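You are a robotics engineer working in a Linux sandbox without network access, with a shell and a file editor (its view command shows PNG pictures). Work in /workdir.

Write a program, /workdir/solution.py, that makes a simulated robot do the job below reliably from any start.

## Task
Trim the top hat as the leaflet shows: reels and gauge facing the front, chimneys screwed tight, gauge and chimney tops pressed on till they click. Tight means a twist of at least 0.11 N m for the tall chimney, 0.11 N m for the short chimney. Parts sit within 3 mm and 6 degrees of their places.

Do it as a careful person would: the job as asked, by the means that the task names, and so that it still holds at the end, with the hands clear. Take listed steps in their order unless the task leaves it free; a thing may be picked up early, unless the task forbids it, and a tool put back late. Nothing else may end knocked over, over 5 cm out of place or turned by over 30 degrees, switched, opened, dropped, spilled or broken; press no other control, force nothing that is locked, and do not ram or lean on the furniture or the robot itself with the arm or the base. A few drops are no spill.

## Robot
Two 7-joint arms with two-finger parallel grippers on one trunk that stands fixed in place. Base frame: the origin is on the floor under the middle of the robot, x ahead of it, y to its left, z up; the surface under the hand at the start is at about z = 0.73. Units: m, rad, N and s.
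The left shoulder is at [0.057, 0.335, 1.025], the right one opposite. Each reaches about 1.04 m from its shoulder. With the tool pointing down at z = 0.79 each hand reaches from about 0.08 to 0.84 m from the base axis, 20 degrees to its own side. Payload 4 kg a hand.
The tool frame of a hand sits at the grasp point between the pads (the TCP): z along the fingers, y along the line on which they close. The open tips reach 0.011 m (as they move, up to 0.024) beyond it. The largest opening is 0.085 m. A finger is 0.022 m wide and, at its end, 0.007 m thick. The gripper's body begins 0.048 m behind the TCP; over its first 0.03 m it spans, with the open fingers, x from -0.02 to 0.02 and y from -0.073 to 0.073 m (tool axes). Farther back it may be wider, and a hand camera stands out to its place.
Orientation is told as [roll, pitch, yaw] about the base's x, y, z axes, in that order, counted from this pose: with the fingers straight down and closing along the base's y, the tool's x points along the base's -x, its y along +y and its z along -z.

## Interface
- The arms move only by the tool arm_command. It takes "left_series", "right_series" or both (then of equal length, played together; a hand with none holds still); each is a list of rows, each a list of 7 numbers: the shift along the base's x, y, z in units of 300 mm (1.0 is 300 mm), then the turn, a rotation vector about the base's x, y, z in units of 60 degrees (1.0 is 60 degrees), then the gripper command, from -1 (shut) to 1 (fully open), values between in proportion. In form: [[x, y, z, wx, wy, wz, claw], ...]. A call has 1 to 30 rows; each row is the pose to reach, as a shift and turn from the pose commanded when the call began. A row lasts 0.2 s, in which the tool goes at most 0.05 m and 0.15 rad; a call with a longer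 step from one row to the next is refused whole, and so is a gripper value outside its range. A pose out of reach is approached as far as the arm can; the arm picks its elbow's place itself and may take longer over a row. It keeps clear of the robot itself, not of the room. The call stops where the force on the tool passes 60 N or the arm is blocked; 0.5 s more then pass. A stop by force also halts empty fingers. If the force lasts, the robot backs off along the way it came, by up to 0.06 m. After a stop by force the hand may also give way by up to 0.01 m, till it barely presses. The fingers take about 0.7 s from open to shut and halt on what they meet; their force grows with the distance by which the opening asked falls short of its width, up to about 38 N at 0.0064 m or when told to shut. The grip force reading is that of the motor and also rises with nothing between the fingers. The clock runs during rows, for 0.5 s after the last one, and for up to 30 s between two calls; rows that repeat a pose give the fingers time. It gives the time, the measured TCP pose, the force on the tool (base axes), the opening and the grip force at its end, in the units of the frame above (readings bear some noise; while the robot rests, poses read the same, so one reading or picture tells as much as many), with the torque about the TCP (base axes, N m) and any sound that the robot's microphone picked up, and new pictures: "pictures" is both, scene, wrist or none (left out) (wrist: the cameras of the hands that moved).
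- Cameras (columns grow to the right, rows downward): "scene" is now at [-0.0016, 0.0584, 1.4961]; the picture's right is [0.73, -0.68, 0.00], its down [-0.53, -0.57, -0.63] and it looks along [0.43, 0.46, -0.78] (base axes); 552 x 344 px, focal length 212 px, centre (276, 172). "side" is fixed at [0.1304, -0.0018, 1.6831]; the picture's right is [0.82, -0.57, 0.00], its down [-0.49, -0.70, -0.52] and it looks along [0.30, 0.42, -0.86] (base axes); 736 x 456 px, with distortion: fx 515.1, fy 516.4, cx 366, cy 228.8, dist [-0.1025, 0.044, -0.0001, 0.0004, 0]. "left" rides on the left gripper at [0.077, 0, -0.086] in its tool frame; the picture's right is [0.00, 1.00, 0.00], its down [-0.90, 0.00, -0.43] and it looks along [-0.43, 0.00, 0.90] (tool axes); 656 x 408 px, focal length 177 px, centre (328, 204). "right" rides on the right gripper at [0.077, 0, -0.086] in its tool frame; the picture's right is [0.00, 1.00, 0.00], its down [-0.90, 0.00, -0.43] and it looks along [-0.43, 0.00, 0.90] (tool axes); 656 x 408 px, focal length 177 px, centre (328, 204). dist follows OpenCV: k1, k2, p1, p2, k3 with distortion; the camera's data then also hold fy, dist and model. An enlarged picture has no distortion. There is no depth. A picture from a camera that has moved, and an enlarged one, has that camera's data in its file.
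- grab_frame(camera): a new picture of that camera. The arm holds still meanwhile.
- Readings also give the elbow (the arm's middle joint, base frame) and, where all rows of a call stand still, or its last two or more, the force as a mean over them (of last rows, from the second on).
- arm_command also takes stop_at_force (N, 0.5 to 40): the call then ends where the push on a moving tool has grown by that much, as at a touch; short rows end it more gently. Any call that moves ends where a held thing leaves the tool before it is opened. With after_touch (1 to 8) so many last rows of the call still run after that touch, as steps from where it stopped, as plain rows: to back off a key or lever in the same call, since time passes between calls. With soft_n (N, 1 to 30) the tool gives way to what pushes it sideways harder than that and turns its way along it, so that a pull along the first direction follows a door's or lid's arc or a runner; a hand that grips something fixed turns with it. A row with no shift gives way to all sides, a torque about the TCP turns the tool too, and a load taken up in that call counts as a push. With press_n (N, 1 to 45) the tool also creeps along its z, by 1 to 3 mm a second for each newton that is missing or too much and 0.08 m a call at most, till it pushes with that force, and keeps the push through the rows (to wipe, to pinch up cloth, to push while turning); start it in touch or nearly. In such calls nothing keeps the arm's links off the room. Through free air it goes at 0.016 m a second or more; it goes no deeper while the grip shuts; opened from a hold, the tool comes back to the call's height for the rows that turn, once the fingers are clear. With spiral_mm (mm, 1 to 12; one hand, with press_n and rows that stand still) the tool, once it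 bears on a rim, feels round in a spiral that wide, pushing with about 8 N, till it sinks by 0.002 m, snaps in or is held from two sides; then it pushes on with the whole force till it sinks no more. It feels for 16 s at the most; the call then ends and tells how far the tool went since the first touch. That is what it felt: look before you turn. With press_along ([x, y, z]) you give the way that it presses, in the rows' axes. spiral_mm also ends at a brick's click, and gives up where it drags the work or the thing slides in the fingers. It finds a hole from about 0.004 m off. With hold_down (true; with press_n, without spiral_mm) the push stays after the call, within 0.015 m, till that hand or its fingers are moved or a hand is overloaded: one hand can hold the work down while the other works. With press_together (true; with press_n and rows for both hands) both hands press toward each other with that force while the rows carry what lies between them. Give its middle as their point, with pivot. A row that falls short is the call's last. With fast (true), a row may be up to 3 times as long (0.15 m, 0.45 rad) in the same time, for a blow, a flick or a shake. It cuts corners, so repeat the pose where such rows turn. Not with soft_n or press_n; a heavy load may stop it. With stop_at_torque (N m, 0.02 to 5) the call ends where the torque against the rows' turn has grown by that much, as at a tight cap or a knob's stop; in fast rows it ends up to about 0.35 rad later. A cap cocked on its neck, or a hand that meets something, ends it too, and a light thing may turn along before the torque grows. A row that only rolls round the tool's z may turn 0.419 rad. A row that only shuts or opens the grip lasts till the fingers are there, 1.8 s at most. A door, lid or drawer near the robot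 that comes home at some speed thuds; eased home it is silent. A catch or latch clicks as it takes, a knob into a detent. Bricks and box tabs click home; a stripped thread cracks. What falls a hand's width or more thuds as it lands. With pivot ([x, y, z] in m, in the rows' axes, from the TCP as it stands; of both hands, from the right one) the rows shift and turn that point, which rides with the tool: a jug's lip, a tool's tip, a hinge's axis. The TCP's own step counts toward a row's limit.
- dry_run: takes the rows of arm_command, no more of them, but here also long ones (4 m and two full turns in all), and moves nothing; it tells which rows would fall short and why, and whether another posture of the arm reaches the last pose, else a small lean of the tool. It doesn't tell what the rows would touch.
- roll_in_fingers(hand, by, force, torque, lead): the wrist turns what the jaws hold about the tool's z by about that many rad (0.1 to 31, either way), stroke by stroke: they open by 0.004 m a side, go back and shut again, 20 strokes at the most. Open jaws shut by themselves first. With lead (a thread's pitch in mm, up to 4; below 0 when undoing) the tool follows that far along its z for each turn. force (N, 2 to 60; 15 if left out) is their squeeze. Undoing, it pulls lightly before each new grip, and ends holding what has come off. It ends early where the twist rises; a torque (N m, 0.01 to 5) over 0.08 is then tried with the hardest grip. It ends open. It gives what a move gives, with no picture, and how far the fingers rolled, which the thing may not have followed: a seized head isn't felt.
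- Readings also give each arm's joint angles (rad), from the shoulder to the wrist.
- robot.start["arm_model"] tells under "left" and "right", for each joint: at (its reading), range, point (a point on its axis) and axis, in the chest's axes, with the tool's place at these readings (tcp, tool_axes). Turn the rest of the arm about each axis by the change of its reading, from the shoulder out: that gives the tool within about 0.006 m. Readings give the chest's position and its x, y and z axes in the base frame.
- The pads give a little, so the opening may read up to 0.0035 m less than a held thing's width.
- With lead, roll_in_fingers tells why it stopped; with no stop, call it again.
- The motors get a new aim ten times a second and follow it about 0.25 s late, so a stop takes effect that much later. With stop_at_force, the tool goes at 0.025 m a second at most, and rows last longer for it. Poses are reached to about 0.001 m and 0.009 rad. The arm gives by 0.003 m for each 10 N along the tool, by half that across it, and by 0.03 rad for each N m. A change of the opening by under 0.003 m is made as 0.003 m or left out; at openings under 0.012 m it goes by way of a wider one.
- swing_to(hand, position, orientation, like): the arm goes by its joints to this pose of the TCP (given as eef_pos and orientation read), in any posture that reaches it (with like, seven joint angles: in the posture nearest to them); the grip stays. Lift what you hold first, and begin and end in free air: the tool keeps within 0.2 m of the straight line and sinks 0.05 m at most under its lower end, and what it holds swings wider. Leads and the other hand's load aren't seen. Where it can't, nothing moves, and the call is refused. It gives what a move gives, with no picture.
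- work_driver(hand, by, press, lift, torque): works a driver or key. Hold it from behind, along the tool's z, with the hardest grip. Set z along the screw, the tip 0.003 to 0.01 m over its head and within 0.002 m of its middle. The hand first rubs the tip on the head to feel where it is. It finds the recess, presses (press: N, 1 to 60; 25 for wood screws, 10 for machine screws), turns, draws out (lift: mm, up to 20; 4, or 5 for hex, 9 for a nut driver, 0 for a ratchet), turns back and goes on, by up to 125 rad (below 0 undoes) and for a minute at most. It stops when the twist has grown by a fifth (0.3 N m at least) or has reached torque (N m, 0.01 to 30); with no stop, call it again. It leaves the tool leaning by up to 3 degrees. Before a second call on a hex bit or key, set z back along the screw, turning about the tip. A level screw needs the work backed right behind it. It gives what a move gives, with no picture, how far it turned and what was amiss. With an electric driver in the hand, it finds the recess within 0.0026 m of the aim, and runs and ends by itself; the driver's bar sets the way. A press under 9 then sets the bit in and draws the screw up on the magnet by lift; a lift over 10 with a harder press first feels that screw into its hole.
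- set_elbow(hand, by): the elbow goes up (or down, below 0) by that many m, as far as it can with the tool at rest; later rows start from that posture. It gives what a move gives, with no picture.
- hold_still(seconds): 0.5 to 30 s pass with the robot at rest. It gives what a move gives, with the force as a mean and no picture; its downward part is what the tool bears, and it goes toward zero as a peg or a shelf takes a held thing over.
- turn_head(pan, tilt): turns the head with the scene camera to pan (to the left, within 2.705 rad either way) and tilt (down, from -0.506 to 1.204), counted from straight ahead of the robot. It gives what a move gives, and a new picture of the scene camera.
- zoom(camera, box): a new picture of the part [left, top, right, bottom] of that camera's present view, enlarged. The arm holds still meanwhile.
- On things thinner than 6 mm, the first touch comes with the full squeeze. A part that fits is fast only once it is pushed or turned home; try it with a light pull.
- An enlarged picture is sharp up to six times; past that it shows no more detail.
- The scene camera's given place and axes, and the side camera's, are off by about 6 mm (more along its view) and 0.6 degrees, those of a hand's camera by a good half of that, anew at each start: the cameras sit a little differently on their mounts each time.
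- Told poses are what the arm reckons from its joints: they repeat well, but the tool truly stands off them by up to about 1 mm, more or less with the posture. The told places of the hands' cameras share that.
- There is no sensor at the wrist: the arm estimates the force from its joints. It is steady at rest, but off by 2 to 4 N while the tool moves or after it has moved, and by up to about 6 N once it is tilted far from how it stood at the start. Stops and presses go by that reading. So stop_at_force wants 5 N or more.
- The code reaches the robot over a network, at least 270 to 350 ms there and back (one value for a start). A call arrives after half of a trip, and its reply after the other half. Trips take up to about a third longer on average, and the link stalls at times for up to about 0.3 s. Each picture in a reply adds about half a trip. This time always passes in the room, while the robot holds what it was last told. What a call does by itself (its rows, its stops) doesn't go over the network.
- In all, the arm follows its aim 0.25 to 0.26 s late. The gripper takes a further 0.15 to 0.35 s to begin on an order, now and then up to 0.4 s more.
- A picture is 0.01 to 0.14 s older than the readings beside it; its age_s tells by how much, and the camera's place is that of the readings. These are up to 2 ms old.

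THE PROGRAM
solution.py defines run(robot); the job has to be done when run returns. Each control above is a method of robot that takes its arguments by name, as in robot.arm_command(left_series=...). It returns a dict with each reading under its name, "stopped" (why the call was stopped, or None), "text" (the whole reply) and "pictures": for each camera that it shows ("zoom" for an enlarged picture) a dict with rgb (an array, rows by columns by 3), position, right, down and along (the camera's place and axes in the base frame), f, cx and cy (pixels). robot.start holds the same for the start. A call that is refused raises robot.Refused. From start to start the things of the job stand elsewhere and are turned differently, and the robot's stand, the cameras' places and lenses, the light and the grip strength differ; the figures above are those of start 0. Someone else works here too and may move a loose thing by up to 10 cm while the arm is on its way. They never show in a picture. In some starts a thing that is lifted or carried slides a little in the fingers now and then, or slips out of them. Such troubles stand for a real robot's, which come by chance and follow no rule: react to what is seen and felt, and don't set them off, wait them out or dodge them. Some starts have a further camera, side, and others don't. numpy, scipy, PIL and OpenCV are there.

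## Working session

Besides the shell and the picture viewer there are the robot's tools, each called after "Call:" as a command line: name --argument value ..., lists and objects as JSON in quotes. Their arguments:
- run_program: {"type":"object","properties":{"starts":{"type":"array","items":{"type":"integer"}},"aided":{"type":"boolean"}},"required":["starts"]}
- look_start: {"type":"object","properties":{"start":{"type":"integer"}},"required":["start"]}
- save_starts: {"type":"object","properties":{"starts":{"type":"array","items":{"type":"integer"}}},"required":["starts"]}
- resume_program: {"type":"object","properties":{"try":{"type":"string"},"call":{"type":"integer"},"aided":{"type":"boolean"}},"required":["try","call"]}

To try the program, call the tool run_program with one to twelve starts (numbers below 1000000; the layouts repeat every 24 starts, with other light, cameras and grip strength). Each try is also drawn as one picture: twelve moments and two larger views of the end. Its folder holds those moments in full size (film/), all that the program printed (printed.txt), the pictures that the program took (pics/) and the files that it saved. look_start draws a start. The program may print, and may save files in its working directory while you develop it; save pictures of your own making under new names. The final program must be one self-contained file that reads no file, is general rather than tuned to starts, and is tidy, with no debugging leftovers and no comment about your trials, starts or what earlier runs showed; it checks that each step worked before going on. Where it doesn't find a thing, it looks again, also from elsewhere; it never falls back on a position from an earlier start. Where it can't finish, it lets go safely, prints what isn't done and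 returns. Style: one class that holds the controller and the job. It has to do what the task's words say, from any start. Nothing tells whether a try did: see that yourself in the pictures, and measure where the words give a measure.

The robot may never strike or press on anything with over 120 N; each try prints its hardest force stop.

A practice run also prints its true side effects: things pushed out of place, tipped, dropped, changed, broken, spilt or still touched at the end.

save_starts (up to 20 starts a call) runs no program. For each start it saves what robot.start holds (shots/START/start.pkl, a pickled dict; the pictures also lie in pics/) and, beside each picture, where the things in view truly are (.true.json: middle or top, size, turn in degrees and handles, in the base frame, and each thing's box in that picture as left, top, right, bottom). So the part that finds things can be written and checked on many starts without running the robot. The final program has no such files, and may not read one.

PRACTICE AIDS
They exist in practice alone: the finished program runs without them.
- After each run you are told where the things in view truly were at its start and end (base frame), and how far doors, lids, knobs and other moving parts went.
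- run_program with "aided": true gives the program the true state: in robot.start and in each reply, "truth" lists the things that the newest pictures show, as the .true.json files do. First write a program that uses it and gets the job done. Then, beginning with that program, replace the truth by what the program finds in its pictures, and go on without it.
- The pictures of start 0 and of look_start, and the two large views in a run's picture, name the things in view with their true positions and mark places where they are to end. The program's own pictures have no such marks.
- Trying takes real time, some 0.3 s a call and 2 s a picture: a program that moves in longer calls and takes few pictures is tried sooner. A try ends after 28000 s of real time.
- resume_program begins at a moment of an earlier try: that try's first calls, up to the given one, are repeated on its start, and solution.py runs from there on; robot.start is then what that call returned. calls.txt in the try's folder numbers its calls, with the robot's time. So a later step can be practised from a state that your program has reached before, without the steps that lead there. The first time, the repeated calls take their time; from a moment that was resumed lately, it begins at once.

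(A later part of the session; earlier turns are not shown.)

```bash
cd /workdir; cat dev/log.py; cat dev/L.sh
```

```text
# ================================================================ dev logging
import pickle, time, re
def pack(view):
    d={k:v for k,v in vars(view).items() if k in('camera','f','centre','screens')}
    d['png']=cv2.imencode('.png',view.rgb)[1]; return d
class Dev(HatTrimmer):
    def __init__(s,robot):
        super().__init__(robot); s.T=list(robot.start.get('truth') or []); s.n=0; s.ncall=0; s.fresh=[]; s.t0=time.time()
    def say(s,*a): print('[%d|%.0f]'%(s.ncall,s.reply['time']),*a,file=open('log.txt','a'))
    def call(s,name,**a):
        s.ncall+=1; r=super().call(name,**a)
        if r.get('truth') is not None and name in('zoom','grab_frame'):
            s.fresh=list(r['truth']); names={t['name'] for t in s.fresh}
            s.T=s.fresh+[t for t in s.T if t['name'] not in names or ('feather' in t['name'] and not any(np.linalg.norm(np.subtract(t['centre'],o['centre']))<.02 for o in s.fresh))]
        extra=[l for l in r['text'].split('\n') if re.search('heard|reach',l,re.I)]
        if name=='swing_to': s.say('swing',s.hand,np.round(r[s.hand+'_joint angles'],2),'psi %.0f'%(s.swivel()/DEG))
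        if r.get('stopped') or extra:
            s.say('   ',name,'stopped:',r.get('stopped'),'F',np.round(r.get(s.hand+'_wrist_force',0),1),extra or '')
        return r
    def picture(s,points,margin):
        v=super().picture(points,margin); s.n+=1
        pickle.dump(dict(view=pack(v),tool=s.tool(),hand=s.hand,width=s.width(),mount=s.mount[s.hand],truth=s.fresh,allT=s.T,call=s.ncall,
             by=[f.name for f in __import__('traceback').extract_stack()][::-1][1:6],on_hat=list(s.on_hat),
             things={k:(t.pose,t.entry) for k,t in s.things.items()},held=s.held and dict(vars(s.held))),open('v%03d.pkl'%s.n,'wb'))
        return v
    def vs(s,name):
        t=s.things.get(name); return versus(s.T,name,t.shape,t.pose) if t and s.T else ''
    def calibrate(s):
        m=s.mount[s.hand]; super().calibrate(); d,w=difference(m,s.mount[s.hand])
        s.say('calibrated',s.hand,s.calibrated,np.round(d*1e3,1),np.round(w/DEG,2),s.vs('hat'))
    def find_hat(s):
        super().find_hat(); s.say('hat',s.vs('hat'))
    def locate(s,name,view,*a,**k):
        n0=len(SHARES); before=s.things[name].pose; ok=super().locate(name,view,*a,**k); d,w=difference(before,s.things[name].pose)
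        s.say('  locate v%d'%s.n,name,ok,*['%.2f'%x for x in SHARES[n0:]],'moved',np.round(d*1e3,1),'%.1f'%(np.linalg.norm(w)/DEG),'err',s.vs(name)); return ok
    def look_in_hand(s):
        h=s.held; before=h.pose; ref=not h.imprint; super().look_in_hand(); k=s.things[h.name].shape; m=shift(k.mark); P=s.tool()@h.pose
        c=centre_of(h.name,k,P); t=true_of(s.fresh,h.name,c)
        s.say('  %s v%d'%('ref' if ref else 'inhand',s.n),'' if before is h.pose else 'SLID %s'%np.round(np.r_[difference(before@m,h.pose@m)][[0,2,4]]/(MM,MM,DEG),1),t and 'true-est tool %s tilt %d/%.0f'%(np.round((t['centre']-c)@s.tool()[:3,:3]*1e3,1),t['tilt'],tilt(P)/DEG))
    def plan(s,name):
        t0=time.time(); m=super().plan(name); lean=lambda T:np.arccos(min(1,-T[2,2]))/DEG; P=s.things[name].pose@m.grasp
        s.say('PLAN',name,m.hand,'lean %.0f/%.0f'%(lean(P),lean(m.goal)),'w %.1f'%(m.width*1e3),'' if m.place is LEAFLET[name] else '(stop)','%.1fs'%(time.time()-t0)); return m
    def grip(s,opening):
        w=super().grip(opening)
        if not opening and not getattr(s,'tw',0): s.say('  grip %.1f'%(w*1e3))
        return w
    def put(s,place,goal):
        super().put(place,goal); s.say('  put: above goal',np.round((s.tool()@s.held.pose-s.where(place))[:3,3]*1e3,1))
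    def check(s,name):
        try: super().check(name)
        finally: s.say('  check v%d'%s.n,name,name in s.on_hat,'%.2f'%LAST[0],s.vs(name),s.seated(name))
    def seated(s,name):
        h=true_of(s.T,'hat'); 
        if h is None or name not in s.things: return ''
        H=flat_pose(*h['centre'][:2],BOARD_TOP,h['yaw']*DEG); t=true_of(s.T,name,s.things[name].pose[:3,3])
        return t and 'TRUE in hat %s foot %.0f yaw %.0f tilt %d'%(np.round(apply(inverse(H),t['centre'])*1e3,1),(t['foot_top_z'][0]-BOARD_TOP)*1e3,wrap((t['yaw']-h['yaw'])*DEG)/DEG,t['tilt'])
    def twist(s,axis):
        t=super().twist(axis)
        if s.opening[s.hand]: s.tw.append('%.2f:%.2f'%(list(s.turns.values())[-1],s.tw0-t))
        s.tw0=t; return t
    def press(s,name):
        s.save(); s.say('PRESS',name)
        try: super().press(name)
        finally: s.say('  pressed lean %.0f'%(np.arccos(min(1,-s.tool()[2,2]))/DEG),s.snapped)
    def save(s):
        d={k:v for k,v in vars(s).items() if k not in('robot','reply','things','mistakes','t0','lens')}
        d['things']={k:(t.pose,t.entry) for k,t in s.things.items()}; d['lens']={h:{k:v for k,v in l.items() if k!='truth'} for h,l in s.lens.items()}
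        pickle.dump(d,open('state_%d_%d.pkl'%(s.ncall,s.reply['time']*10),'wb'))
    def bring(s,name): s.tw=[]; s.save(); s.say('BRING',name); super().bring(name)
    def screw(s,name):
        s.save(); s.say('SCREW',name); s.tw=[]
        try: super().screw(name)
        finally: s.say('  twists',*s.tw,'lean %.0f'%(np.arccos(min(1,-s.tool()[2,2]))/DEG),s.seated(name),'hat',true_of(s.T,'hat') and true_of(s.T,'hat')['yaw'])
    def drag(s,name,move,pose,mark): super().drag(name,move,pose,mark); s.say('  dragged',name,s.vs(name),'to goal',np.round(np.r_[difference(s.things[name].pose,pose)][[0,1,5]]/(MM,MM,DEG),1))
    def slide_hat(s,pose,name): s.save(); s.say('SLIDE',name); super().slide_hat(pose,name); s.say('  hat',s.vs('hat'))
    def get_ready(s):
        if 'board' not in s.things: super().get_ready()
    def find_card(s):
        super().find_card(); r=inverse(s.things['hat'].pose)@s.things['leaflet'].pose; s.say('card v%d %.2f'%(s.n,LAST[0]),np.round(r[:2,3]*1e3),'%.1f'%(heading(r)/DEG))
    def look_over(s,eyes,spots):
        n=s.n; r=super().look_over(eyes,spots); s.say('round',n+1,s.n,s.hand); return r
    def look_closely(s,spot):
        n=s.n; r=super().look_closely(spot); s.say('close',n+1,s.n,np.round(apply(inverse(s.things['board'].pose),spot)*1e3),s.missing()); return r
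    def accept(s,views,sight,least):
        old=set(s.things); super().accept(views,sight,least)
        for k in s.things:
            if k not in old: s.things[k].share=max(x[0] for x in sight if x[2] is s.things[k].pose)
    def survey(s,names):
        try: HatTrimmer.survey(s,names)
        finally:
            ok=[]
            for k,v in s.things.items():
                if k in names:
                    c=centre_of(k,v.shape,v.pose); t=true_of(s.T,k,c); sh=getattr(v,'share',0)
                    if t is None or np.linalg.norm(c-t['centre'])>0.003 or abs(tilt(v.pose)/DEG-t['tilt'])>4 or (v.shape.fold<=2 and abs(wrap((heading(v.pose)-t['yaw']*DEG)*v.shape.fold))>12*DEG): s.say('  found',k,s.vs(k),'%.2f'%sh)
                    else: ok.append('%s %.2f'%(k[:3]+k[-1],sh))
            s.say('  ok',*ok,'missing',s.missing())
_init=Trouble.__init__
def _loud(self,*a):
    _init(self,*a)
    if DEV and a[0]!='too many tries':
        DEV[0].say('TROUBLE',*a); COUNT[0]+=1
        if COUNT[0]>PATIENCE: raise Quit(a[0])
class Quit(Exception): pass
COUNT=[0]; PATIENCE=3; RESUME=None
def restored(robot,path,cls=None):
    s=object.__new__(cls or Dev); d=pickle.load(open(path,'rb')); kinds={**KIT,'hat':HAT,'board':BOARD,'leaflet':CARD}
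    d.setdefault('snapped',False); d.setdefault('done',[n for n in d['on_hat'][1:] if not LEAFLET[n].joint or n in d['tight']])
    vars(s).update(d); s.things={k:Record(shape=kinds[k],pose=p,entry=e) for k,(p,e) in d['things'].items()}
    s.robot,s.reply,s.mistakes,s.t0=robot,robot.start,[],time.time(); return s
Trouble.__init__=_loud; DEV=[]
LAST=[0]; SHARES=[]
_fit_edges=fit_edges
def fit_edges(*a,**k):
    r=_fit_edges(*a,**k); LAST[0]=r[1]; SHARES.append(r[1]); return r
def run(robot):
    now=robot.start['time']
    if now>1:
        import glob,os
        F=sorted(glob.glob('/workdir/runs/*/state_*_*.pkl'),key=lambda f:(round(abs(int(f[:-4].split('_')[-1])-int(now*10))/3),-os.path.getmtime(f))); print('resumed from',F[0],now)
    DEV.append(restored(robot,F[0]) if now>1 else Dev(robot))
    try: DEV[0].run()
    except (Trouble,Quit) as e: print('FAILED',e)
    print('real %.0f s, sim %.0f s, pictures %d'%(time.time()-DEV[0].t0,DEV[0].reply['time'],DEV[0].n))
cat /workdir/runs/$1/log.txt | sed 's/stopped: stopped in row \([0-9]*\) (\(left\|right\) hand): the force on the tool changed.*got F/TOUCH row \1 F/; s/    arm_command stopped: None/    ran/; s/arm_command //' | cut -c1-${2:-170}
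```

Call:
run_program --starts '[0,2,7,1]' --aided true

```text
start 0: the program ran to its end; ended at 580 s after 283 calls; force stops 0; side effects: none; picture: runs/032_start0/film.png
truly, at the start (base frame, m): felt top hat middle [0.45, 0.5, 0.794], turned -90.0 degrees; leather hatband middle [0.45, 0.874, 0.756], turned 45.0 degrees; red thread reel middle [0.306, 0.231, 0.757], turned -172.0 degrees; yellow thread reel middle [0.325, 0.35, 0.757], turned -90.0 degrees; green thread reel middle [0.33, 0.17, 0.757], turned -90.0 degrees; blue thread reel middle [0.308, 0.3, 0.757], turned -67.0 degrees; purple thread reel middle [0.385, 0.195, 0.757], turned -90.0 degrees; copper feather middle [0.575, 0.245, 0.8], turned -90.0 degrees; copper feather middle [0.575, 0.185, 0.8], turned -90.0 degrees; crown plate middle [0.476, 0.275, 0.748], turned -90.0 degrees; tall chimney middle [0.51, 0.175, 0.773], turned -90.0 degrees; cone cowl middle [0.481, 0.114, 0.751], turned -6.0 degrees; short chimney middle [0.445, 0.175, 0.762], turned -90.0 degrees; ball whistle middle [0.266, 0.521, 0.743], turned -118.0 degrees; steam gauge middle [0.57, 0.32, 0.769], turned -90.0 degrees; grey project board middle [0.45, 0.5, 0.746], turned -90.0 degrees
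truly, at the end (base frame, m): felt top hat middle [0.454, 0.493, 0.794], turned -102.0 degrees; leather hatband middle [0.44, 0.498, 0.76], turned -101.0 degrees; red thread reel middle [0.403, 0.596, 0.764], turned -99.0 degrees; yellow thread reel middle [0.364, 0.563, 0.764], turned -6.0 degrees; green thread reel middle [0.343, 0.517, 0.764], turned 6.0 degrees; blue thread reel middle [0.344, 0.466, 0.764], turned 87.0 degrees; purple thread reel middle [0.368, 0.422, 0.764], turned -153.0 degrees; copper feather middle [0.575, 0.245, 0.8], turned -90.0 degrees; copper feather middle [0.575, 0.185, 0.8], turned -90.0 degrees; crown plate middle [0.45, 0.495, 0.84], turned -102.0 degrees; tall chimney middle [0.51, 0.175, 0.773], turned -90.0 degrees; cone cowl middle [0.481, 0.114, 0.751], turned -6.0 degrees; short chimney middle [0.463, 0.457, 0.857], turned -167.0 degrees; ball whistle middle [0.266, 0.521, 0.743], turned -118.0 degrees; steam gauge middle [0.57, 0.32, 0.769], turned -90.0 degrees; grey project board middle [0.45, 0.5, 0.746], turned -90.0 degrees
FAILED the short chimney doesn't get tight
real 1122 s, sim 579 s, pictures 65

start 2: the program ran to its end; ended at 511 s after 296 calls; force stops 0; side effects: th short is still touched; picture: runs/032_start2/film.png
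truly, at the start (base frame, m): felt top hat middle [0.742, 0.106, 0.794], turned -135.0 degrees; leather hatband middle [0.957, 0.319, 0.756], turned -81.0 degrees; red thread reel middle [0.459, -0.006, 0.757], turned 82.0 degrees; yellow thread reel middle [0.548, 0.088, 0.757], turned -135.0 degrees; green thread reel middle [0.424, -0.043, 0.757], turned -135.0 degrees; blue thread reel middle [0.506, 0.046, 0.757], turned -135.0 degrees; purple thread reel middle [0.483, -0.076, 0.757], turned 142.0 degrees; copper feather middle [0.651, -0.163, 0.8], turned -135.0 degrees; copper feather middle [0.608, -0.205, 0.8], turned -135.0 degrees; crown plate middle [0.602, -0.072, 0.748], turned -135.0 degrees; tall chimney middle [0.555, -0.166, 0.773], turned -135.0 degrees; cone cowl middle [0.428, -0.121, 0.751], turned -159.0 degrees; short chimney middle [0.509, -0.12, 0.762], turned -135.0 degrees; ball whistle middle [0.444, 0.078, 0.743], turned -68.0 degrees; steam gauge middle [0.7, -0.106, 0.769], turned -135.0 degrees
truly, at the end (base frame, m): felt top hat middle [0.741, 0.094, 0.794], turned -142.0 degrees; leather hatband middle [0.731, 0.105, 0.76], turned -144.0 degrees; red thread reel middle [0.77, 0.202, 0.764], turned 55.0 degrees; yellow thread reel middle [0.72, 0.205, 0.764], turned -155.0 degrees; green thread reel middle [0.673, 0.185, 0.764], turned -99.0 degrees; blue thread reel middle [0.639, 0.146, 0.764], turned -78.0 degrees; purple thread reel middle [0.627, 0.097, 0.764], turned -144.0 degrees; copper feather middle [0.651, -0.163, 0.8], turned -135.0 degrees; copper feather middle [0.608, -0.205, 0.8], turned -135.0 degrees; crown plate middle [0.739, 0.098, 0.84], turned -142.0 degrees; tall chimney middle [0.555, -0.166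, 0.773], turned -135.0 degrees; cone cowl middle [0.428, -0.121, 0.751], turned -159.0 degrees; short chimney middle [0.727, 0.064, 0.872], turned -76.0 degrees; ball whistle middle [0.444, 0.078, 0.743], turned -68.0 degrees; steam gauge middle [0.7, -0.106, 0.769], turned -135.0 degrees; grey project board middle [0.743, 0.106, 0.746], turned -135.0 degrees
FAILED the short chimney won't go onto its place
real 1014 s, sim 510 s, pictures 102

start 7: the program ran to its end; ended at 414 s after 186 calls; force stops 0; side effects: th purple is still touched; picture: runs/032_start7/film.png
truly, at the start (base frame, m): felt top hat middle [0.4, 0.55, 0.794], turned -90.0 degrees; leather hatband middle [0.333, 0.873, 0.756], turned -140.0 degrees; red thread reel middle [0.275, 0.28, 0.757], turned -90.0 degrees; yellow thread reel middle [0.275, 0.4, 0.757], turned -90.0 degrees; green thread reel middle [0.27, 0.235, 0.757], turned 42.0 degrees; blue thread reel middle [0.275, 0.34, 0.757], turned -90.0 degrees; purple thread reel middle [0.345, 0.232, 0.757], turned -31.0 degrees; copper feather middle [0.525, 0.295, 0.8], turned -90.0 degrees; copper feather middle [0.525, 0.235, 0.8], turned -90.0 degrees; crown plate middle [0.459, 0.136, 0.748], turned -158.0 degrees; tall chimney middle [0.46, 0.225, 0.773], turned -90.0 degrees; cone cowl middle [0.222, 0.29, 0.742], turned 104.0 degrees; short chimney middle [0.395, 0.225, 0.762], turned -90.0 degrees; ball whistle middle [0.598, 0.21, 0.743], turned -106.0 degrees; steam gauge middle [0.52, 0.37, 0.769], turned -90.0 degrees; grey project board middle [0.4, 0.55, 0.746], turned -90.0 degrees
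truly, at the end (base frame, m): felt top hat middle [0.4, 0.55, 0.794], turned -90.0 degrees; leather hatband middle [0.384, 0.551, 0.76], turned -91.0 degrees; red thread reel middle [0.33, 0.641, 0.764], turned 7.0 degrees; yellow thread reel middle [0.297, 0.601, 0.764], turned 19.0 degrees; green thread reel middle [0.285, 0.552, 0.764], turned -169.0 degrees; blue thread reel middle [0.296, 0.502, 0.764], turned 55.0 degrees; purple thread reel middle [0.292, 0.5, 0.806], turned 95.0 degrees; copper feather middle [0.525, 0.295, 0.8], turned -90.0 degrees; copper feather middle [0.525, 0.235, 0.8], turned -90.0 degrees; crown plate middle [0.459, 0.136, 0.748], turned -158.0 degrees; tall chimney middle [0.46, 0.225, 0.773], turned -90.0 degrees; cone cowl middle [0.222, 0.29, 0.742], turned 104.0 degrees; short chimney middle [0.395, 0.225, 0.762], turned -90.0 degrees; ball whistle middle [0.598, 0.21, 0.743], turned -106.0 degrees; steam gauge middle [0.52, 0.37, 0.769], turned -90.0 degrees; grey project board middle [0.4, 0.55, 0.746], turned -90.0 degrees
FAILED the purple reel sits badly in the fingers
real 685 s, sim 412 s, pictures 67

start 1: the program ran to its end; ended at 874 s after 401 calls; force stops 0; side effects: none; picture: runs/032_start1/film.png
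truly, at the start (base frame, m): felt top hat middle [0.431, 0.545, 0.794], turned -90.0 degrees; leather hatband middle [0.437, 0.915, 0.756], turned -33.0 degrees; red thread reel middle [0.292, 0.268, 0.757], turned -25.0 degrees; yellow thread reel middle [0.306, 0.395, 0.757], turned -90.0 degrees; green thread reel middle [0.311, 0.215, 0.757], turned -90.0 degrees; blue thread reel middle [0.306, 0.335, 0.757], turned -90.0 degrees; purple thread reel middle [0.366, 0.24, 0.757], turned -90.0 degrees; copper feather middle [0.556, 0.291, 0.8], turned -90.0 degrees; copper feather middle [0.556, 0.231, 0.8], turned -90.0 degrees; crown plate middle [0.456, 0.34, 0.748], turned -4.0 degrees; tall chimney middle [0.491, 0.22, 0.773], turned -90.0 degrees; cone cowl middle [0.376, 0.151, 0.751], turned -67.0 degrees; short chimney middle [0.438, 0.213, 0.752], turned -130.0 degrees; ball whistle middle [0.439, 0.148, 0.752], turned -165.0 degrees; steam gauge middle [0.551, 0.366, 0.769], turned -90.0 degrees; grey project board middle [0.431, 0.545, 0.746], turned -90.0 degrees
truly, at the end (base frame, m): felt top hat middle [0.429, 0.542, 0.794], turned -99.0 degrees; leather hatband middle [0.413, 0.545, 0.76], turned -99.0 degrees; red thread reel middle [0.373, 0.642, 0.764], turned 66.0 degrees; yellow thread reel middle [0.335, 0.608, 0.764], turned -17.0 degrees; green thread reel middle [0.316, 0.561, 0.764], turned -8.0 degrees; blue thread reel middle [0.319, 0.51, 0.764], turned 53.0 degrees; purple thread reel middle [0.344, 0.466, 0.764], turned -138.0 degrees; copper feather middle [0.556, 0.291, 0.8], turned -90.0 degrees; copper feather middle [0.556, 0.231, 0.8], turned -90.0 degrees; crown plate middle [0.426, 0.543, 0.84], turned -100.0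 degrees; tall chimney middle [0.451, 0.573, 0.867], turned 180.0 degrees; cone cowl middle [0.376, 0.151, 0.751], turned -67.0 degrees; short chimney middle [0.44, 0.506, 0.857], turned 41.0 degrees; ball whistle middle [0.439, 0.148, 0.752], turned -165.0 degrees; steam gauge middle [0.551, 0.365, 0.769], turned -90.0 degrees; grey project board middle [0.43, 0.545, 0.746], turned -90.0 degrees
FAILED it took too many tries
real 1866 s, sim 873 s, pictures 87
```

```bash
cd /workdir; sh dev/L.sh 032_start0 200
```

```text
[1|8] swing right [-1.84  0.48 -1.84  1.67  0.46  1.61  0.04] psi 43
[2|17] swing left [-1.83  0.48 -1.84  1.67  0.46  1.61  0.03] psi 44
[4|20] hat d(3.8 5.5 -0.0) tilt 0/0 dyaw -0.7
[10|33] calibrated left ['left'] [ 4.2  2.2 -7.8] [-0.01  0.17 -0.03] d(0.4 -0.0 -0.0) tilt 0/0 dyaw -0.0
[12|36] card v5 0.92 [  1. 171.] 0.1
[13|40] swing left [-1.85  0.48 -1.85  1.68  0.46  1.6   0.04] psi 43
[29|58] round 6 17 left
[34|95] round 18 19 left
[34|95]   ok plae 0.78 shoy 0.71 rigr 0.60 lefr 0.59 cone 0.76 gaue 0.60 blul 0.74 redl 0.75 purl 0.76 yell 0.76 taly 0.72 grel 0.74 ball 0.71 band 0.71 missing []
[34|95] BRING band
[34|95] PLAN band left lean 15/15 w 56.7  0.0s
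[37|104]   locate v20 band True 0.71 0.71 moved [ 1.8 -0.7  0. ] 0.0 err d(1.1 -0.2 0.0) tilt 0/0 dyaw 0.1
[40|112]   grip 56.4
[41|112]   ref v21  true-est tool [ 0.4 -0.2  0.1] tilt 0/0
[44|120]   inhand v22  true-est tool [ 0.1  0.7 -0.3] tilt 0/0
[45|120]   locate v23 hat True 0.65 0.65 moved [-1.   0.5  0. ] 0.7 err d(-0.6 0.5 -0.0) tilt 0/0 dyaw 0.6
[47|130]   put: above goal [1.8 0.6 0.5]
[50|133]   locate v24 hat True 0.60 0.59 moved [ 0.2 -0.2  0. ] 0.4 err d(-0.4 0.3 -0.0) tilt 0/0 dyaw 0.2
[50|133]   check v24 band True 0.73 d(-0.0 -0.0 -0.0) tilt 0/0 dyaw -0.1 TRUE in hat [ -1. -15.  21.] foot 4 yaw 1 tilt 0
[50|133] BRING red reel
[50|133] PLAN red reel left lean 15/15 w 27.5  0.6s
[52|139]   locate v25 red reel True 0.78 0.78 moved [-0.4 -0.9  0. ] 0.0 err d(0.4 -0.3 -0.0) tilt 0/0
[55|145]   grip 28.0
[56|145]   ref v26  true-est tool [ 0.   0.4 -0. ] tilt 1/0
[59|152]   inhand v27  true-est tool [-0.4  0.2 -0. ] tilt 0/0
[60|152]   locate v28 band True 0.54 0.54 0.58 moved [ 0.4 -0.1  0. ] 0.1 err d(0.4 -0.1 -0.0) tilt 0/0 dyaw -0.0
[62|158]   put: above goal [-0.   0.6  0.6]
[65|161]   locate v29 band True 0.69 0.69 0.71 moved [-0.4  0.8  0. ] 0.0 err d(-0.1 0.6 -0.0) tilt 0/0 dyaw 0.0
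[65|161]   check v29 red reel True 0.79 d(-0.0 0.5 -0.5) tilt 0/0 TRUE in hat [-90. -72.  25.] foot 7 yaw 2 tilt 0
[65|161] BRING yellow reel
[65|161] PLAN yellow reel left lean 15/15 w 27.5  0.6s
[68|169]   locate v30 yellow reel True 0.85 0.85 moved [-0.1 -0.8  0. ] 0.0 err d(0.4 -0.0 -0.0) tilt 0/0
[71|175]   grip 27.6
[72|175]   ref v31  true-est tool [0.2 0.1 0. ] tilt 0/0
[75|181]   inhand v32  true-est tool [ 0.8  0.5 -0.5] tilt 0/0
[76|181]   locate v33 band True 0.60 0.60 0.56 moved [0.3 0.6 0. ] 0.1 err d(0.2 1.2 -0.0) tilt 0/0 dyaw 0.2
[78|187]   put: above goal [0.3 0.3 0.4]
[81|191]   locate v34 band True 0.56 0.56 0.52 moved [-0.5 -0.6  0. ] 0.6 err d(-0.2 -0.3 -0.0) tilt 0/0 dyaw 0.6
[81|191]   check v34 yellow reel True 0.79 d(-0.4 0.8 -0.5) tilt 0/0 TRUE in hat [ -50. -103.   25.] foot 7 yaw 95 tilt 0
[81|191] BRING green reel
[81|191] PLAN green reel left lean 0/0 w 27.5  0.6s
[83|197]   locate v35 green reel True 0.72 0.72 moved [-0.5 -0.7  0. ] 0.0 err d(0.2 -0.3 -0.0) tilt 0/0
[86|202]   grip 26.8
[87|202]   ref v36  true-est tool [-0.2  0.3 -0. ] tilt 0/0
[91|211]   inhand v37  true-est tool [-0.5  0.1 -0.3] tilt 0/0
[92|211]   locate v38 band True 0.56 0.56 0.57 moved [ 0.5 -0.1  0. ] 0.2 err d(0.3 -0.4 -0.0) tilt 0/0 dyaw 0.4
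[94|218]   put: above goal [0.6 0.8 0.6]
[97|221]   locate v39 band True 0.50 0.50 0.00 moved [ 0.4 -1.1  0. ] 0.1 err d(0.6 -1.5 -0.0) tilt 0/0 dyaw 0.5
[97|221]   check v39 green reel True 0.70 d(0.4 -2.3 -0.5) tilt 0/0 TRUE in hat [  -2. -114.   25.] foot 7 yaw 107 tilt 0
[97|221] BRING blue reel
[97|221] PLAN blue reel left lean 0/0 w 27.5  0.9s
[99|228]   locate v40 blue reel True 0.77 0.77 moved [-0.7 -0.4  0. ] 0.0 err d(-0.1 0.2 -0.0) tilt 0/0
[102|233]   grip 27.2
[103|233]   ref v41  true-est tool [-0.5  0.4 -0. ] tilt 0/0
[106|241]   inhand v42  true-est tool [-0.8 -0.2  0.5] tilt 0/0
[107|241]   locate v43 band True 0.57 0.56 0.59 moved [-0.8  1.6  0. ] 0.1 err d(-0.2 0.1 -0.0) tilt 0/0 dyaw 0.4
[109|248]     TOUCH row 10 F [-0.2 -0.3  1. ] 
[109|248]   put: above goal [ 0.3 -0.3  0.4]
[112|251]   locate v44 band True 0.63 0.63 0.63 moved [ 0.4 -0.9  0. ] 0.6 err d(1.3 -0.6 -0.0) tilt 0/0 dyaw -0.2
[112|251]   check v44 blue reel True 0.84 d(0.4 -0.3 -0.5) tilt 0/0 TRUE in hat [  48. -103.   25.] foot 7 yaw -172 tilt 0
[112|251] BRING purple reel
[112|251] PLAN purple reel left lean 0/0 w 27.5  0.7s
[114|256]   locate v45 purple reel True 0.76 0.76 moved [-0.7 -0.8  0. ] 0.0 err d(0.1 -0.3 -0.0) tilt 0/0
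[117|262]   grip 28.0
[118|262]   ref v46  true-est tool [-0.3  0.1 -0. ] tilt 0/0
[121|267]   inhand v47  true-est tool [ 0.4  0.3 -0.7] tilt 0/0
[122|267]   locate v48 band True 0.57 0.57 0.58 moved [0.8 1.1 0. ] 0.3 err d(2.1 0.5 -0.0) tilt 0/0 dyaw 0.1
[124|273]   put: above goal [ 0.1  0.4 -0.2]
[127|277]   locate v49 band True 0.57 0.57 0.50 moved [-0.   0.7  0. ] 0.1 err d(1.1 1.2 -0.0) tilt 0/0 dyaw 0.1
[127|277]   check v49 purple reel True 0.77 d(-0.1 0.2 -0.5) tilt 0/0 TRUE in hat [ 87. -69.  25.] foot 7 yaw -51 tilt 0
[127|277] BRING plate
[127|277] PLAN plate left lean 0/0 w 20.0  0.2s
[129|281]   locate v50 plate True 0.84 0.84 moved [-0.8 -1.   0. ] 0.0 err d(-0.1 -0.4 0.5) tilt 0/0 dyaw 0.1
[132|287]   grip 19.6
[133|287]   ref v51  true-est tool [-0.2 -0.3  0.5] tilt 0/0
[136|292]   inhand v52  true-est tool [-0.4 -0.1  0.1] tilt 0/0
[137|292]   locate v53 hat True 0.69 0.64 0.62 moved [-0.9 -1.2  0. ] 0.0 err d(-0.2 1.1 -0.0) tilt 0/0 dyaw -0.6
[139|299]   put: above goal [0.2 0.2 0.5]
[142|302]   locate v54 hat True 0.65 0.65 0.74 moved [ 0.1 -1.2  0. ] 0.7 err d(-0.1 -0.1 -0.0) tilt 0/0 dyaw -1.3
[142|302]   check v54 plate True 0.84 d(-0.5 0.4 -0.0) tilt 0/0 dyaw 0.1 TRUE in hat [ -1.  -4. 101.] foot 92 yaw -1 tilt 0
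[142|302] BRING short chimney
[142|302] PLAN short chimney left lean 0/0 w 27.5  0.2s
[144|306]   locate v55 short chimney True 0.75 0.75 moved [-1.2 -0.1  0. ] 0.0 err d(-0.5 0.1 -0.0) tilt 0/0
[147|312]   grip 27.6
[148|312]   ref v56  true-est tool [-0.1 -0.3 -0. ] tilt 0/0
[151|318]   inhand v57  true-est tool [ 0.4 -0.3 -0.4] tilt 0/0
[152|318]   locate v58 hat True 0.65 0.65 0.72 moved [ 0.3 -0.1  0. ] 0.1 err d(0.2 -0.2 -0.0) tilt 0/0 dyaw -1.2
[154|324]   put: above goal [ 0.6 -0.3  3.1]
[157|327]   locate v59 hat True 0.64 0.64 0.66 moved [-1.3  0.3  0. ] 0.4 err d(-1.0 1.1 -0.0) tilt 0/0 dyaw -0.8
[157|327]   check v59 short chimney True 0.66 d(-1.8 0.9 0.3) tilt 0/0 TRUE in hat [ 34.  16. 122.] foot 99 yaw 29 tilt 0
[157|327] SCREW short chimney
[159|332]   locate v60 short chimney True 0.64 0.64 0.58 moved [ 2.1 -1.3  0. ] 0.4 err d(0.3 -0.4 0.3) tilt 0/0
[162|340]   grip 27.6
[263|541]   locate v61 plate True 0.27 0.60 0.82 moved [ 0.8 -6.1  0. ] 8.5 err d(-0.4 -0.7 -0.0) tilt 0/0 dyaw 0.6
[263|541] TROUBLE the short chimney doesn't get tight
[263|541]   twists 0.58:0.01 1.17:-0.02 1.75:0.01 2.33:-0.03 2.92:0.01 2.96:0.05 3.00:0.07 3.04:0.07 3.08:0.04 3.12:0.13 3.17:0.01 3.21:-0.12 3.25:-0.01 3.29:0.01 3.33:-0.07 3.37:0.03 3.42:0.09 3.46:0
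[263|541] SCREW short chimney
[265|546]   locate v62 short chimney True 0.63 0.63 0.55 moved [1.7 0.6 0. ] 0.9 err d(1.2 -0.4 0.5) tilt 0/0
[268|554]   grip 27.2
[273|560]   locate v63 plate True 0.63 0.63 0.83 moved [ 0.5 -0.2  0. ] 2.6 err d(0.2 -0.6 -0.0) tilt 0/0 dyaw -0.1
[273|560] TROUBLE the short chimney doesn't get tight
[273|560]   twists 3.79:0.30 lean 0 TRUE in hat [ 33.4  16.7 118. ] foot 95 yaw -50 tilt 0 hat -101.0
[273|560] SCREW short chimney
[275|564]   locate v64 short chimney True 0.62 0.62 0.55 moved [1.3 0.8 0. ] 1.0 err d(0.3 -0.5 0.5) tilt 0/0
[278|573]   grip 26.8
[283|579]   locate v65 plate True 0.63 0.63 0.83 moved [0.5 0.  0. ] 2.0 err d(0.3 -0.0 -0.0) tilt 0/0 dyaw -0.0
[283|579] TROUBLE the short chimney doesn't get tight
[283|579]   twists 3.83:-0.01 lean 0 TRUE in hat [ 33.3  16.3 118. ] foot 95 yaw -65 tilt 0 hat -102.0
[283|579] TROUBLE the short chimney doesn't get tight
```

```bash
cd /workdir; sh dev/L.sh 032_start7 200 | tail -42
```

```text
[128|301]     TOUCH row 10 F [-1.4 -1.2  1.1] 
[128|301]   put: above goal [-0.   0.3  0.4]
[131|304]   locate v50 band True 0.60 0.60 0.54 moved [-0.   0.3  0. ] 0.2 err d(-0.9 0.8 0.1) tilt 0/0 dyaw 0.2
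[131|304]   check v50 green reel True 0.81 d(-1.1 1.2 -0.4) tilt 0/0 TRUE in hat [  -2. -115.   25.] foot 7 yaw -79 tilt 0
[131|304] BRING blue reel
[131|304] PLAN blue reel left lean 15/15 w 27.5 (stop) 3.3s
[133|314]   locate v51 blue reel True 0.83 0.83 moved [0.3 0.4 0. ] 0.0 err d(0.2 0.7 0.1) tilt 0/0
[136|320]   grip 27.4
[137|320]   ref v52  true-est tool [ 0.4 -0.7  0.3] tilt 1/0
[140|328]   inhand v53  true-est tool [0.8 0.1 0.1] tilt 0/0
[142|332]   put: above goal [ 0.2  0.1 -0. ]
[144|335] BRING blue reel
[144|335] PLAN blue reel left lean 0/0 w 27.5  0.7s
[146|337]   locate v54 blue reel True 0.77 0.77 moved [ 0.5 -0.1  0. ] 0.0 err d(-0.5 0.2 0.3) tilt 0/0
[149|343]   grip 27.7
[150|343]   ref v55  true-est tool [0.4 0.7 0.3] tilt 0/0
[154|350]   inhand v56  true-est tool [0.5 0.5 0.1] tilt 0/0
[155|350]   locate v57 band True 0.58 0.58 0.57 moved [-0.4 -0.8  0. ] 0.1 err d(-1.2 -0.0 0.1) tilt 0/0 dyaw 0.4
[157|357]     TOUCH row 10 F [-1.2 -0.5  1.2] 
[157|357]   put: above goal [0.  0.  0.4]
[160|360]   locate v58 band True 0.59 0.59 0.00 moved [1.1 0.6 0. ] 0.3 err d(-0.2 0.5 0.1) tilt 0/0 dyaw 0.6
[160|360]   check v58 blue reel True 0.85 d(0.9 0.1 -0.4) tilt 0/0 TRUE in hat [  48. -105.   25.] foot 7 yaw 145 tilt 0
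[160|360] BRING purple reel
[160|360] PLAN purple reel left lean 0/0 w 27.5  0.7s
[162|365]   locate v59 purple reel True 0.79 0.79 moved [-0.4  1.1  0. ] 0.0 err d(-0.3 1.3 0.1) tilt 0/0
[165|370]   grip 27.7
[166|370]   ref v60  true-est tool [1.3 0.5 0.1] tilt 0/0
[169|376]   inhand v61  true-est tool [ 1.5 -0.4  0. ] tilt 0/0
[170|376]   locate v62 band True 0.59 0.58 0.60 moved [1. 1. 0.] 0.3 err d(0.8 1.6 0.1) tilt 0/0 dyaw 0.3
[172|383]   put: above goal [0.1 0.1 0. ]
[175|386]   locate v63 band True 0.53 0.53 0.45 moved [-0.7 -0.2  0. ] 0.5 err d(0.1 1.5 0.1) tilt 0/0 dyaw -0.2
[175|386] TROUBLE the purple reel doesn't sit right
[175|386]   check v63 purple reel False 0.81 d(-0.8 -0.7 3.7) tilt 2/0 TRUE in hat [ 87. -72.  25.] foot 7 yaw -10 tilt 0
[175|386] BRING purple reel
[175|386] PLAN purple reel left lean 2/0 w 27.5  1.2s
[177|394]   locate v64 purple reel True 0.77 0.77 moved [ 1.6  1.1 -0.4] 0.9 err d(1.1 0.6 3.3) tilt 1/0
[180|400]   grip 27.7
[181|400]   ref v65  true-est tool [-1.2 -0.1  3.3] tilt 0/1
[185|412]   inhand v66 SLID [-10.8   2.   26.5] true-est tool [10.2 -0.5  1.5] tilt 1/27
[186|412]   locate v67 band True 0.55 0.55 0.59 moved [1.3 0.6 0. ] 0.6 err d(1.4 2.0 0.1) tilt 0/0 dyaw 0.5
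[186|412] TROUBLE the purple reel sits badly in the fingers
[186|412] TROUBLE the purple reel sits badly in the fingers
```

```bash
cd /workdir; sh dev/L.sh 032_start2 200 | grep -v "ref v\|grip " | tail -62
```

```text
[182|351]   put: above goal [0.2 0.  3.3]
[185|354]   locate v70 hat True 0.72 0.72 0.81 moved [ 0.6 -0.6  0. ] 0.0 err d(-1.0 1.0 -0.0) tilt 0/0 dyaw 0.3
[185|354] TROUBLE the short chimney doesn't sit right
[185|354]   check v70 short chimney False 0.71 d(0.8 -0.2 8.7) tilt 2/0 TRUE in hat [ 33.9  15.6 122. ] foot 99 yaw 36 tilt 0
[185|354] BRING short chimney
[185|354] PLAN short chimney left lean 13/15 w 27.5  0.1s
[187|356]   locate v71 short chimney True 0.67 0.62 moved [-0.5 -0.3  0.1] 0.8 err d(0.4 -0.2 8.8) tilt 1/0
[194|366]   inhand v73  true-est tool [-2.6 -0.1  8.3] tilt 3/0
[195|366]   locate v74 hat True 0.75 0.75 0.72 moved [ 1.4 -4.2  0. ] 1.2 err d(-1.5 0.8 -0.0) tilt 0/0 dyaw 0.0
[197|372]     TOUCH row 6 F [-0.5 -2.1  1.4] 
[200|374]   inhand v75 SLID [-0.   0.7 -0.8] true-est tool [-2.7  0.   9.7] tilt 1/1
[201|374]   locate v76 hat True 0.73 0.73 0.71 moved [-1.4  0.8  0. ] 0.6 err d(-1.0 1.6 -0.0) tilt 0/0 dyaw 0.4
[203|379]     TOUCH row 4 F [-0.3 -1.9  0.2] 
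[205|380]   inhand v77  true-est tool [-2.7  1.   9.2] tilt 2/1
[207|384]     TOUCH row 6 F [ 1.2 -3.5  1. ] 
[209|386]   inhand v78  true-est tool [-1.6  0.1  9.3] tilt 2/0
[211|390]     TOUCH row 4 F [0.6 0.4 1.1] 
[213|391]   inhand v79  true-est tool [-2.5 -0.1  8.9] tilt 2/1
[215|395]     TOUCH row 6 F [-0.7 -1.4  1.4] 
[218|398]   inhand v80 SLID [ 0.9 -0.   0.8] true-est tool [-2.  -0.3  9.9] tilt 3/1
[219|398]   locate v81 hat True 0.75 0.75 0.72 moved [ 1.5 -1.2  0. ] 0.8 err d(-1.5 1.5 -0.0) tilt 0/0 dyaw -0.4
[221|404]     TOUCH row 6 F [ 0.7 -1.1  0.9] 
[223|405]   inhand v82  true-est tool [-2.1 -0.   9.4] tilt 2/0
[225|409]     TOUCH row 4 F [-1.6 -1.4  1.8] 
[227|410]   inhand v83 SLID [ 0.7 -0.1  2.3] true-est tool [-3.4 -2.7  8.8] tilt 5/3
[229|414]     TOUCH row 4 F [-2.  -0.3  0.8] 
[230|415] TROUBLE the short chimney won't go onto its place
[232|418]   inhand v84  true-est tool [-3.3  0.5  9.2] tilt 1/0
[234|422]     TOUCH row 3 F [-0.8 -0.9  3.3] 
[234|422]   put: above goal [0.7 0.3 9.7]
[236|425] BRING short chimney
[236|425] PLAN short chimney left lean 15/15 w 27.5  0.2s
[238|427]   locate v85 short chimney True 0.80 0.80 moved [-0.3  2.2  0. ] 0.0 err d(0.3 2.5 0.0) tilt 0/0
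[245|438]   inhand v87  true-est tool [ 2.  -0.2  0.4] tilt 0/0
[246|438]   locate v88 hat True 0.74 0.74 0.74 moved [-1.6 -2.3  0. ] 0.3 err d(-1.1 1.1 -0.0) tilt 0/0 dyaw 0.2
[248|444]   put: above goal [-0.5  0.3  3. ]
[251|447]   locate v89 hat True 0.72 0.72 0.70 moved [-0.8 -0.2  0. ] 0.1 err d(-1.9 1.0 -0.0) tilt 0/0 dyaw 0.2
[251|447] TROUBLE the short chimney doesn't sit right
[251|447]   check v89 short chimney False 0.73 d(0.9 -0.2 8.7) tilt 2/0 TRUE in hat [ 34.6  16.  122. ] foot 99 yaw 71 tilt 0
[251|447] BRING short chimney
[251|447] PLAN short chimney left lean 13/15 w 27.5  0.2s
[253|449]   locate v90 short chimney True 0.66 0.60 moved [-0.1  0.7  0.1] 1.0 err d(0.7 0.9 8.8) tilt 1/0
[260|458]   inhand v92  true-est tool [-1.8 -0.2  9.2] tilt 3/0
[261|458]   locate v93 hat True 0.75 0.75 0.68 moved [ 0.4 -0.5  0. ] 0.2 err d(-1.5 1.5 -0.0) tilt 0/0 dyaw 0.0
[263|464]     TOUCH row 6 F [-1.5 -3.   2.4] 
[266|468]   inhand v94  true-est tool [-1.6 -0.   9.5] tilt 1/0
[267|468]   locate v95 hat True 0.72 0.72 0.64 moved [-0.8 -0.2  0. ] 1.3 err d(-1.2 1.3 -0.0) tilt 0/0 dyaw -0.3
[269|473]     TOUCH row 6 F [1.9 0.  2.1] 
[271|474]   inhand v96  true-est tool [-1.4 -0.2  9.6] tilt 1/1
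[273|478]     TOUCH row 4 F [-0.3 -0.4 -0.5] 
[275|479]   inhand v97  true-est tool [-2.2 -0.4  9.7] tilt 2/0
[277|484]     TOUCH row 6 F [-1.2 -2.   0.7] 
[279|485]   inhand v98 SLID [0.5 0.8 0.7] true-est tool [-1.2  0.4  9.6] tilt 4/1
[281|490]     TOUCH row 6 F [-1.7 -2.   2.1] 
[284|494]   inhand v99  true-est tool [-1.6 -0.1  9.3] tilt 4/0
[285|494]   locate v100 hat True 0.74 0.74 0.76 moved [1.9 1.6 0. ] 2.0 err d(-0.3 0.9 -0.0) tilt 0/0 dyaw -0.2
[287|499]     TOUCH row 6 F [0.2 1.3 1.2] 
[289|500]   inhand v101  true-est tool [-1.1 -0.1  8.3] tilt 4/0
[291|504]     TOUCH row 4 F [-0.6 -1.3  1.3] 
[293|505]   inhand v102  true-est tool [-1.1  0.5  9.4] tilt 3/1
[295|509]     TOUCH row 4 F [0.2 0.4 0.9] 
[296|510] TROUBLE the short chimney won't go onto its place
```

```bash
cd /workdir; sh dev/L.sh 032_start1 400 | grep -n "TROUBLE\|twists\|PLAN\|check\|SLID\|SCREW" | tail -50; grep twists runs/032_start0/log.txt; cat runs/032_start7/log.txt | grep -n "TROUBLE\|PLAN"
```

```text
13:[45|136] PLAN band left lean 20/20 w 56.7  0.1s
21:[60|168]   check v30 band True 0.69 d(0.2 0.4 0.0) tilt 0/0 dyaw 0.1 TRUE in hat [  0. -17.  21.] foot 4 yaw 0 tilt 0
23:[60|168] PLAN red reel left lean 15/15 w 27.5  0.1s
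31:[75|198]   check v35 red reel True 0.76 d(-0.4 1.4 -0.5) tilt 0/0 TRUE in hat [-89. -71.  25.] foot 7 yaw 164 tilt 0
33:[75|198] PLAN yellow reel left lean 15/15 w 27.5  0.2s
42:[90|224]   check v40 yellow reel True 0.76 d(-0.3 0.1 -0.5) tilt 0/0 TRUE in hat [ -50. -104.   25.] foot 7 yaw 81 tilt 0
44:[90|224] PLAN green reel left lean 0/0 w 27.5  0.6s
52:[106|254]   check v45 green reel True 0.79 d(0.7 -0.6 -0.5) tilt 0/0 TRUE in hat [   0. -116.   25.] foot 7 yaw 91 tilt 0
54:[106|254] PLAN blue reel left lean 15/15 w 27.5 (stop) 3.3s
61:[119|284] PLAN blue reel left lean 0/0 w 27.5  0.6s
69:[134|309]   check v53 blue reel True 0.78 d(-2.0 -1.4 -0.5) tilt 0/0 TRUE in hat [  49. -102.   25.] foot 7 yaw 152 tilt 0
71:[134|309] PLAN purple reel left lean 0/0 w 27.5  0.7s
87:[163|355]   check v62 purple reel True 0.77 d(0.2 1.5 -0.5) tilt 0/0 TRUE in hat [ 87. -72.  25.] foot 7 yaw -39 tilt 0
89:[163|355] PLAN plate left lean 0/0 w 20.0  0.2s
99:[181|388]   check v67 plate True 0.77 d(0.2 0.3 0.0) tilt 0/0 dyaw 0.5 TRUE in hat [ -1.  -4. 101.] foot 92 yaw -2 tilt 0
101:[181|388] PLAN short chimney left lean 31/60 w 26.0  0.1s
109:[197|419]   check v72 short chimney True 0.63 d(-2.6 1.6 0.4) tilt 0/0 TRUE in hat [ 34.  16. 122.] foot 99 yaw -150 tilt 0
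110:[197|419] SCREW short chimney
114:[281|610]   twists 0.58:0.07 1.17:-0.01 1.75:-0.05 2.33:0.01 2.92:0.02 2.96:-0.05 3.00:-0.03 3.04:0.10 3.08:0.05 3.12:-0.18 3.17:0.03 3.21:-0.09 3.25:0.11 3.29:0.12 3.33:0.02 3.37:-0.08 3.42:0.06 3.46:0.28 3.50:0.30 lean 0 TRUE in hat [ 34.   16.7 118. ] foot 95 yaw 140 tilt 0 hat -104.0
116:[281|610] PLAN tall chimney left lean 0/0 w 27.5  0.2s
124:[296|642]   check v79 tall chimney True 0.56 d(0.5 0.2 0.4) tilt 0/0 TRUE in hat [-33.9  16.3 133. ] foot 99 yaw 43 tilt 0
125:[296|642] SCREW tall chimney
129:[374|821]   twists 0.58:0.04 1.17:0.03 1.75:-0.11 2.33:0.01 2.92:-0.00 2.96:-0.02 3.00:-0.05 3.04:0.12 3.08:-0.01 3.12:-0.05 3.17:0.14 3.21:0.09 3.25:-0.07 3.29:-0.06 3.33:0.06 3.37:-0.13 3.42:0.02 3.46:0.28 lean 0 TRUE in hat [-34.6  16.1 128. ] foot 94 yaw -81 tilt 0 hat -110.0
130:[374|821] SLIDE plate
135:[383|842] SLIDE plate
140:[392|858] SLIDE plate
145:[401|873] TROUBLE it took too many tries
[263|541]   twists 0.58:0.01 1.17:-0.02 1.75:0.01 2.33:-0.03 2.92:0.01 2.96:0.05 3.00:0.07 3.04:0.07 3.08:0.04 3.12:0.13 3.17:0.01 3.21:-0.12 3.25:-0.01 3.29:0.01 3.33:-0.07 3.37:0.03 3.42:0.09 3.46:0.06 3.50:-0.02 3.54:0.21 3.58:0.09 3.62:-0.08 3.67:-0.02 3.71:0.01 3.75:-0.13 lean 0 TRUE in hat [ 34.   15.5 118. ] foot 95 yaw -47 tilt 0 hat -99.0
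[273|560]   twists 3.79:0.30 lean 0 TRUE in hat [ 33.4  16.7 118. ] foot 95 yaw -50 tilt 0 hat -101.0
[283|579]   twists 3.83:-0.01 lean 0 TRUE in hat [ 33.3  16.3 118. ] foot 95 yaw -65 tilt 0 hat -102.0
12:[43|120] PLAN band left lean 20/20 w 56.7 (stop) 0.4s
18:[52|143] PLAN band left lean 15/15 w 56.7  0.1s
24:[64|169] TROUBLE the band sits badly in the fingers
29:[71|188] PLAN band left lean 15/15 w 56.7  0.1s
40:[86|216] PLAN red reel left lean 15/15 w 27.5  0.1s
50:[101|247] PLAN yellow reel left lean 15/15 w 27.5  0.1s
60:[116|274] PLAN green reel left lean 15/15 w 27.5  0.1s
71:[131|304] PLAN blue reel left lean 15/15 w 27.5 (stop) 3.3s
78:[144|335] PLAN blue reel left lean 0/0 w 27.5  0.7s
89:[160|360] PLAN purple reel left lean 0/0 w 27.5  0.7s
97:[175|386] TROUBLE the purple reel doesn't sit right
100:[175|386] PLAN purple reel left lean 2/0 w 27.5  1.2s
106:[186|412] TROUBLE the purple reel sits badly in the fingers
107:[186|412] TROUBLE the purple reel sits badly in the fingers
```

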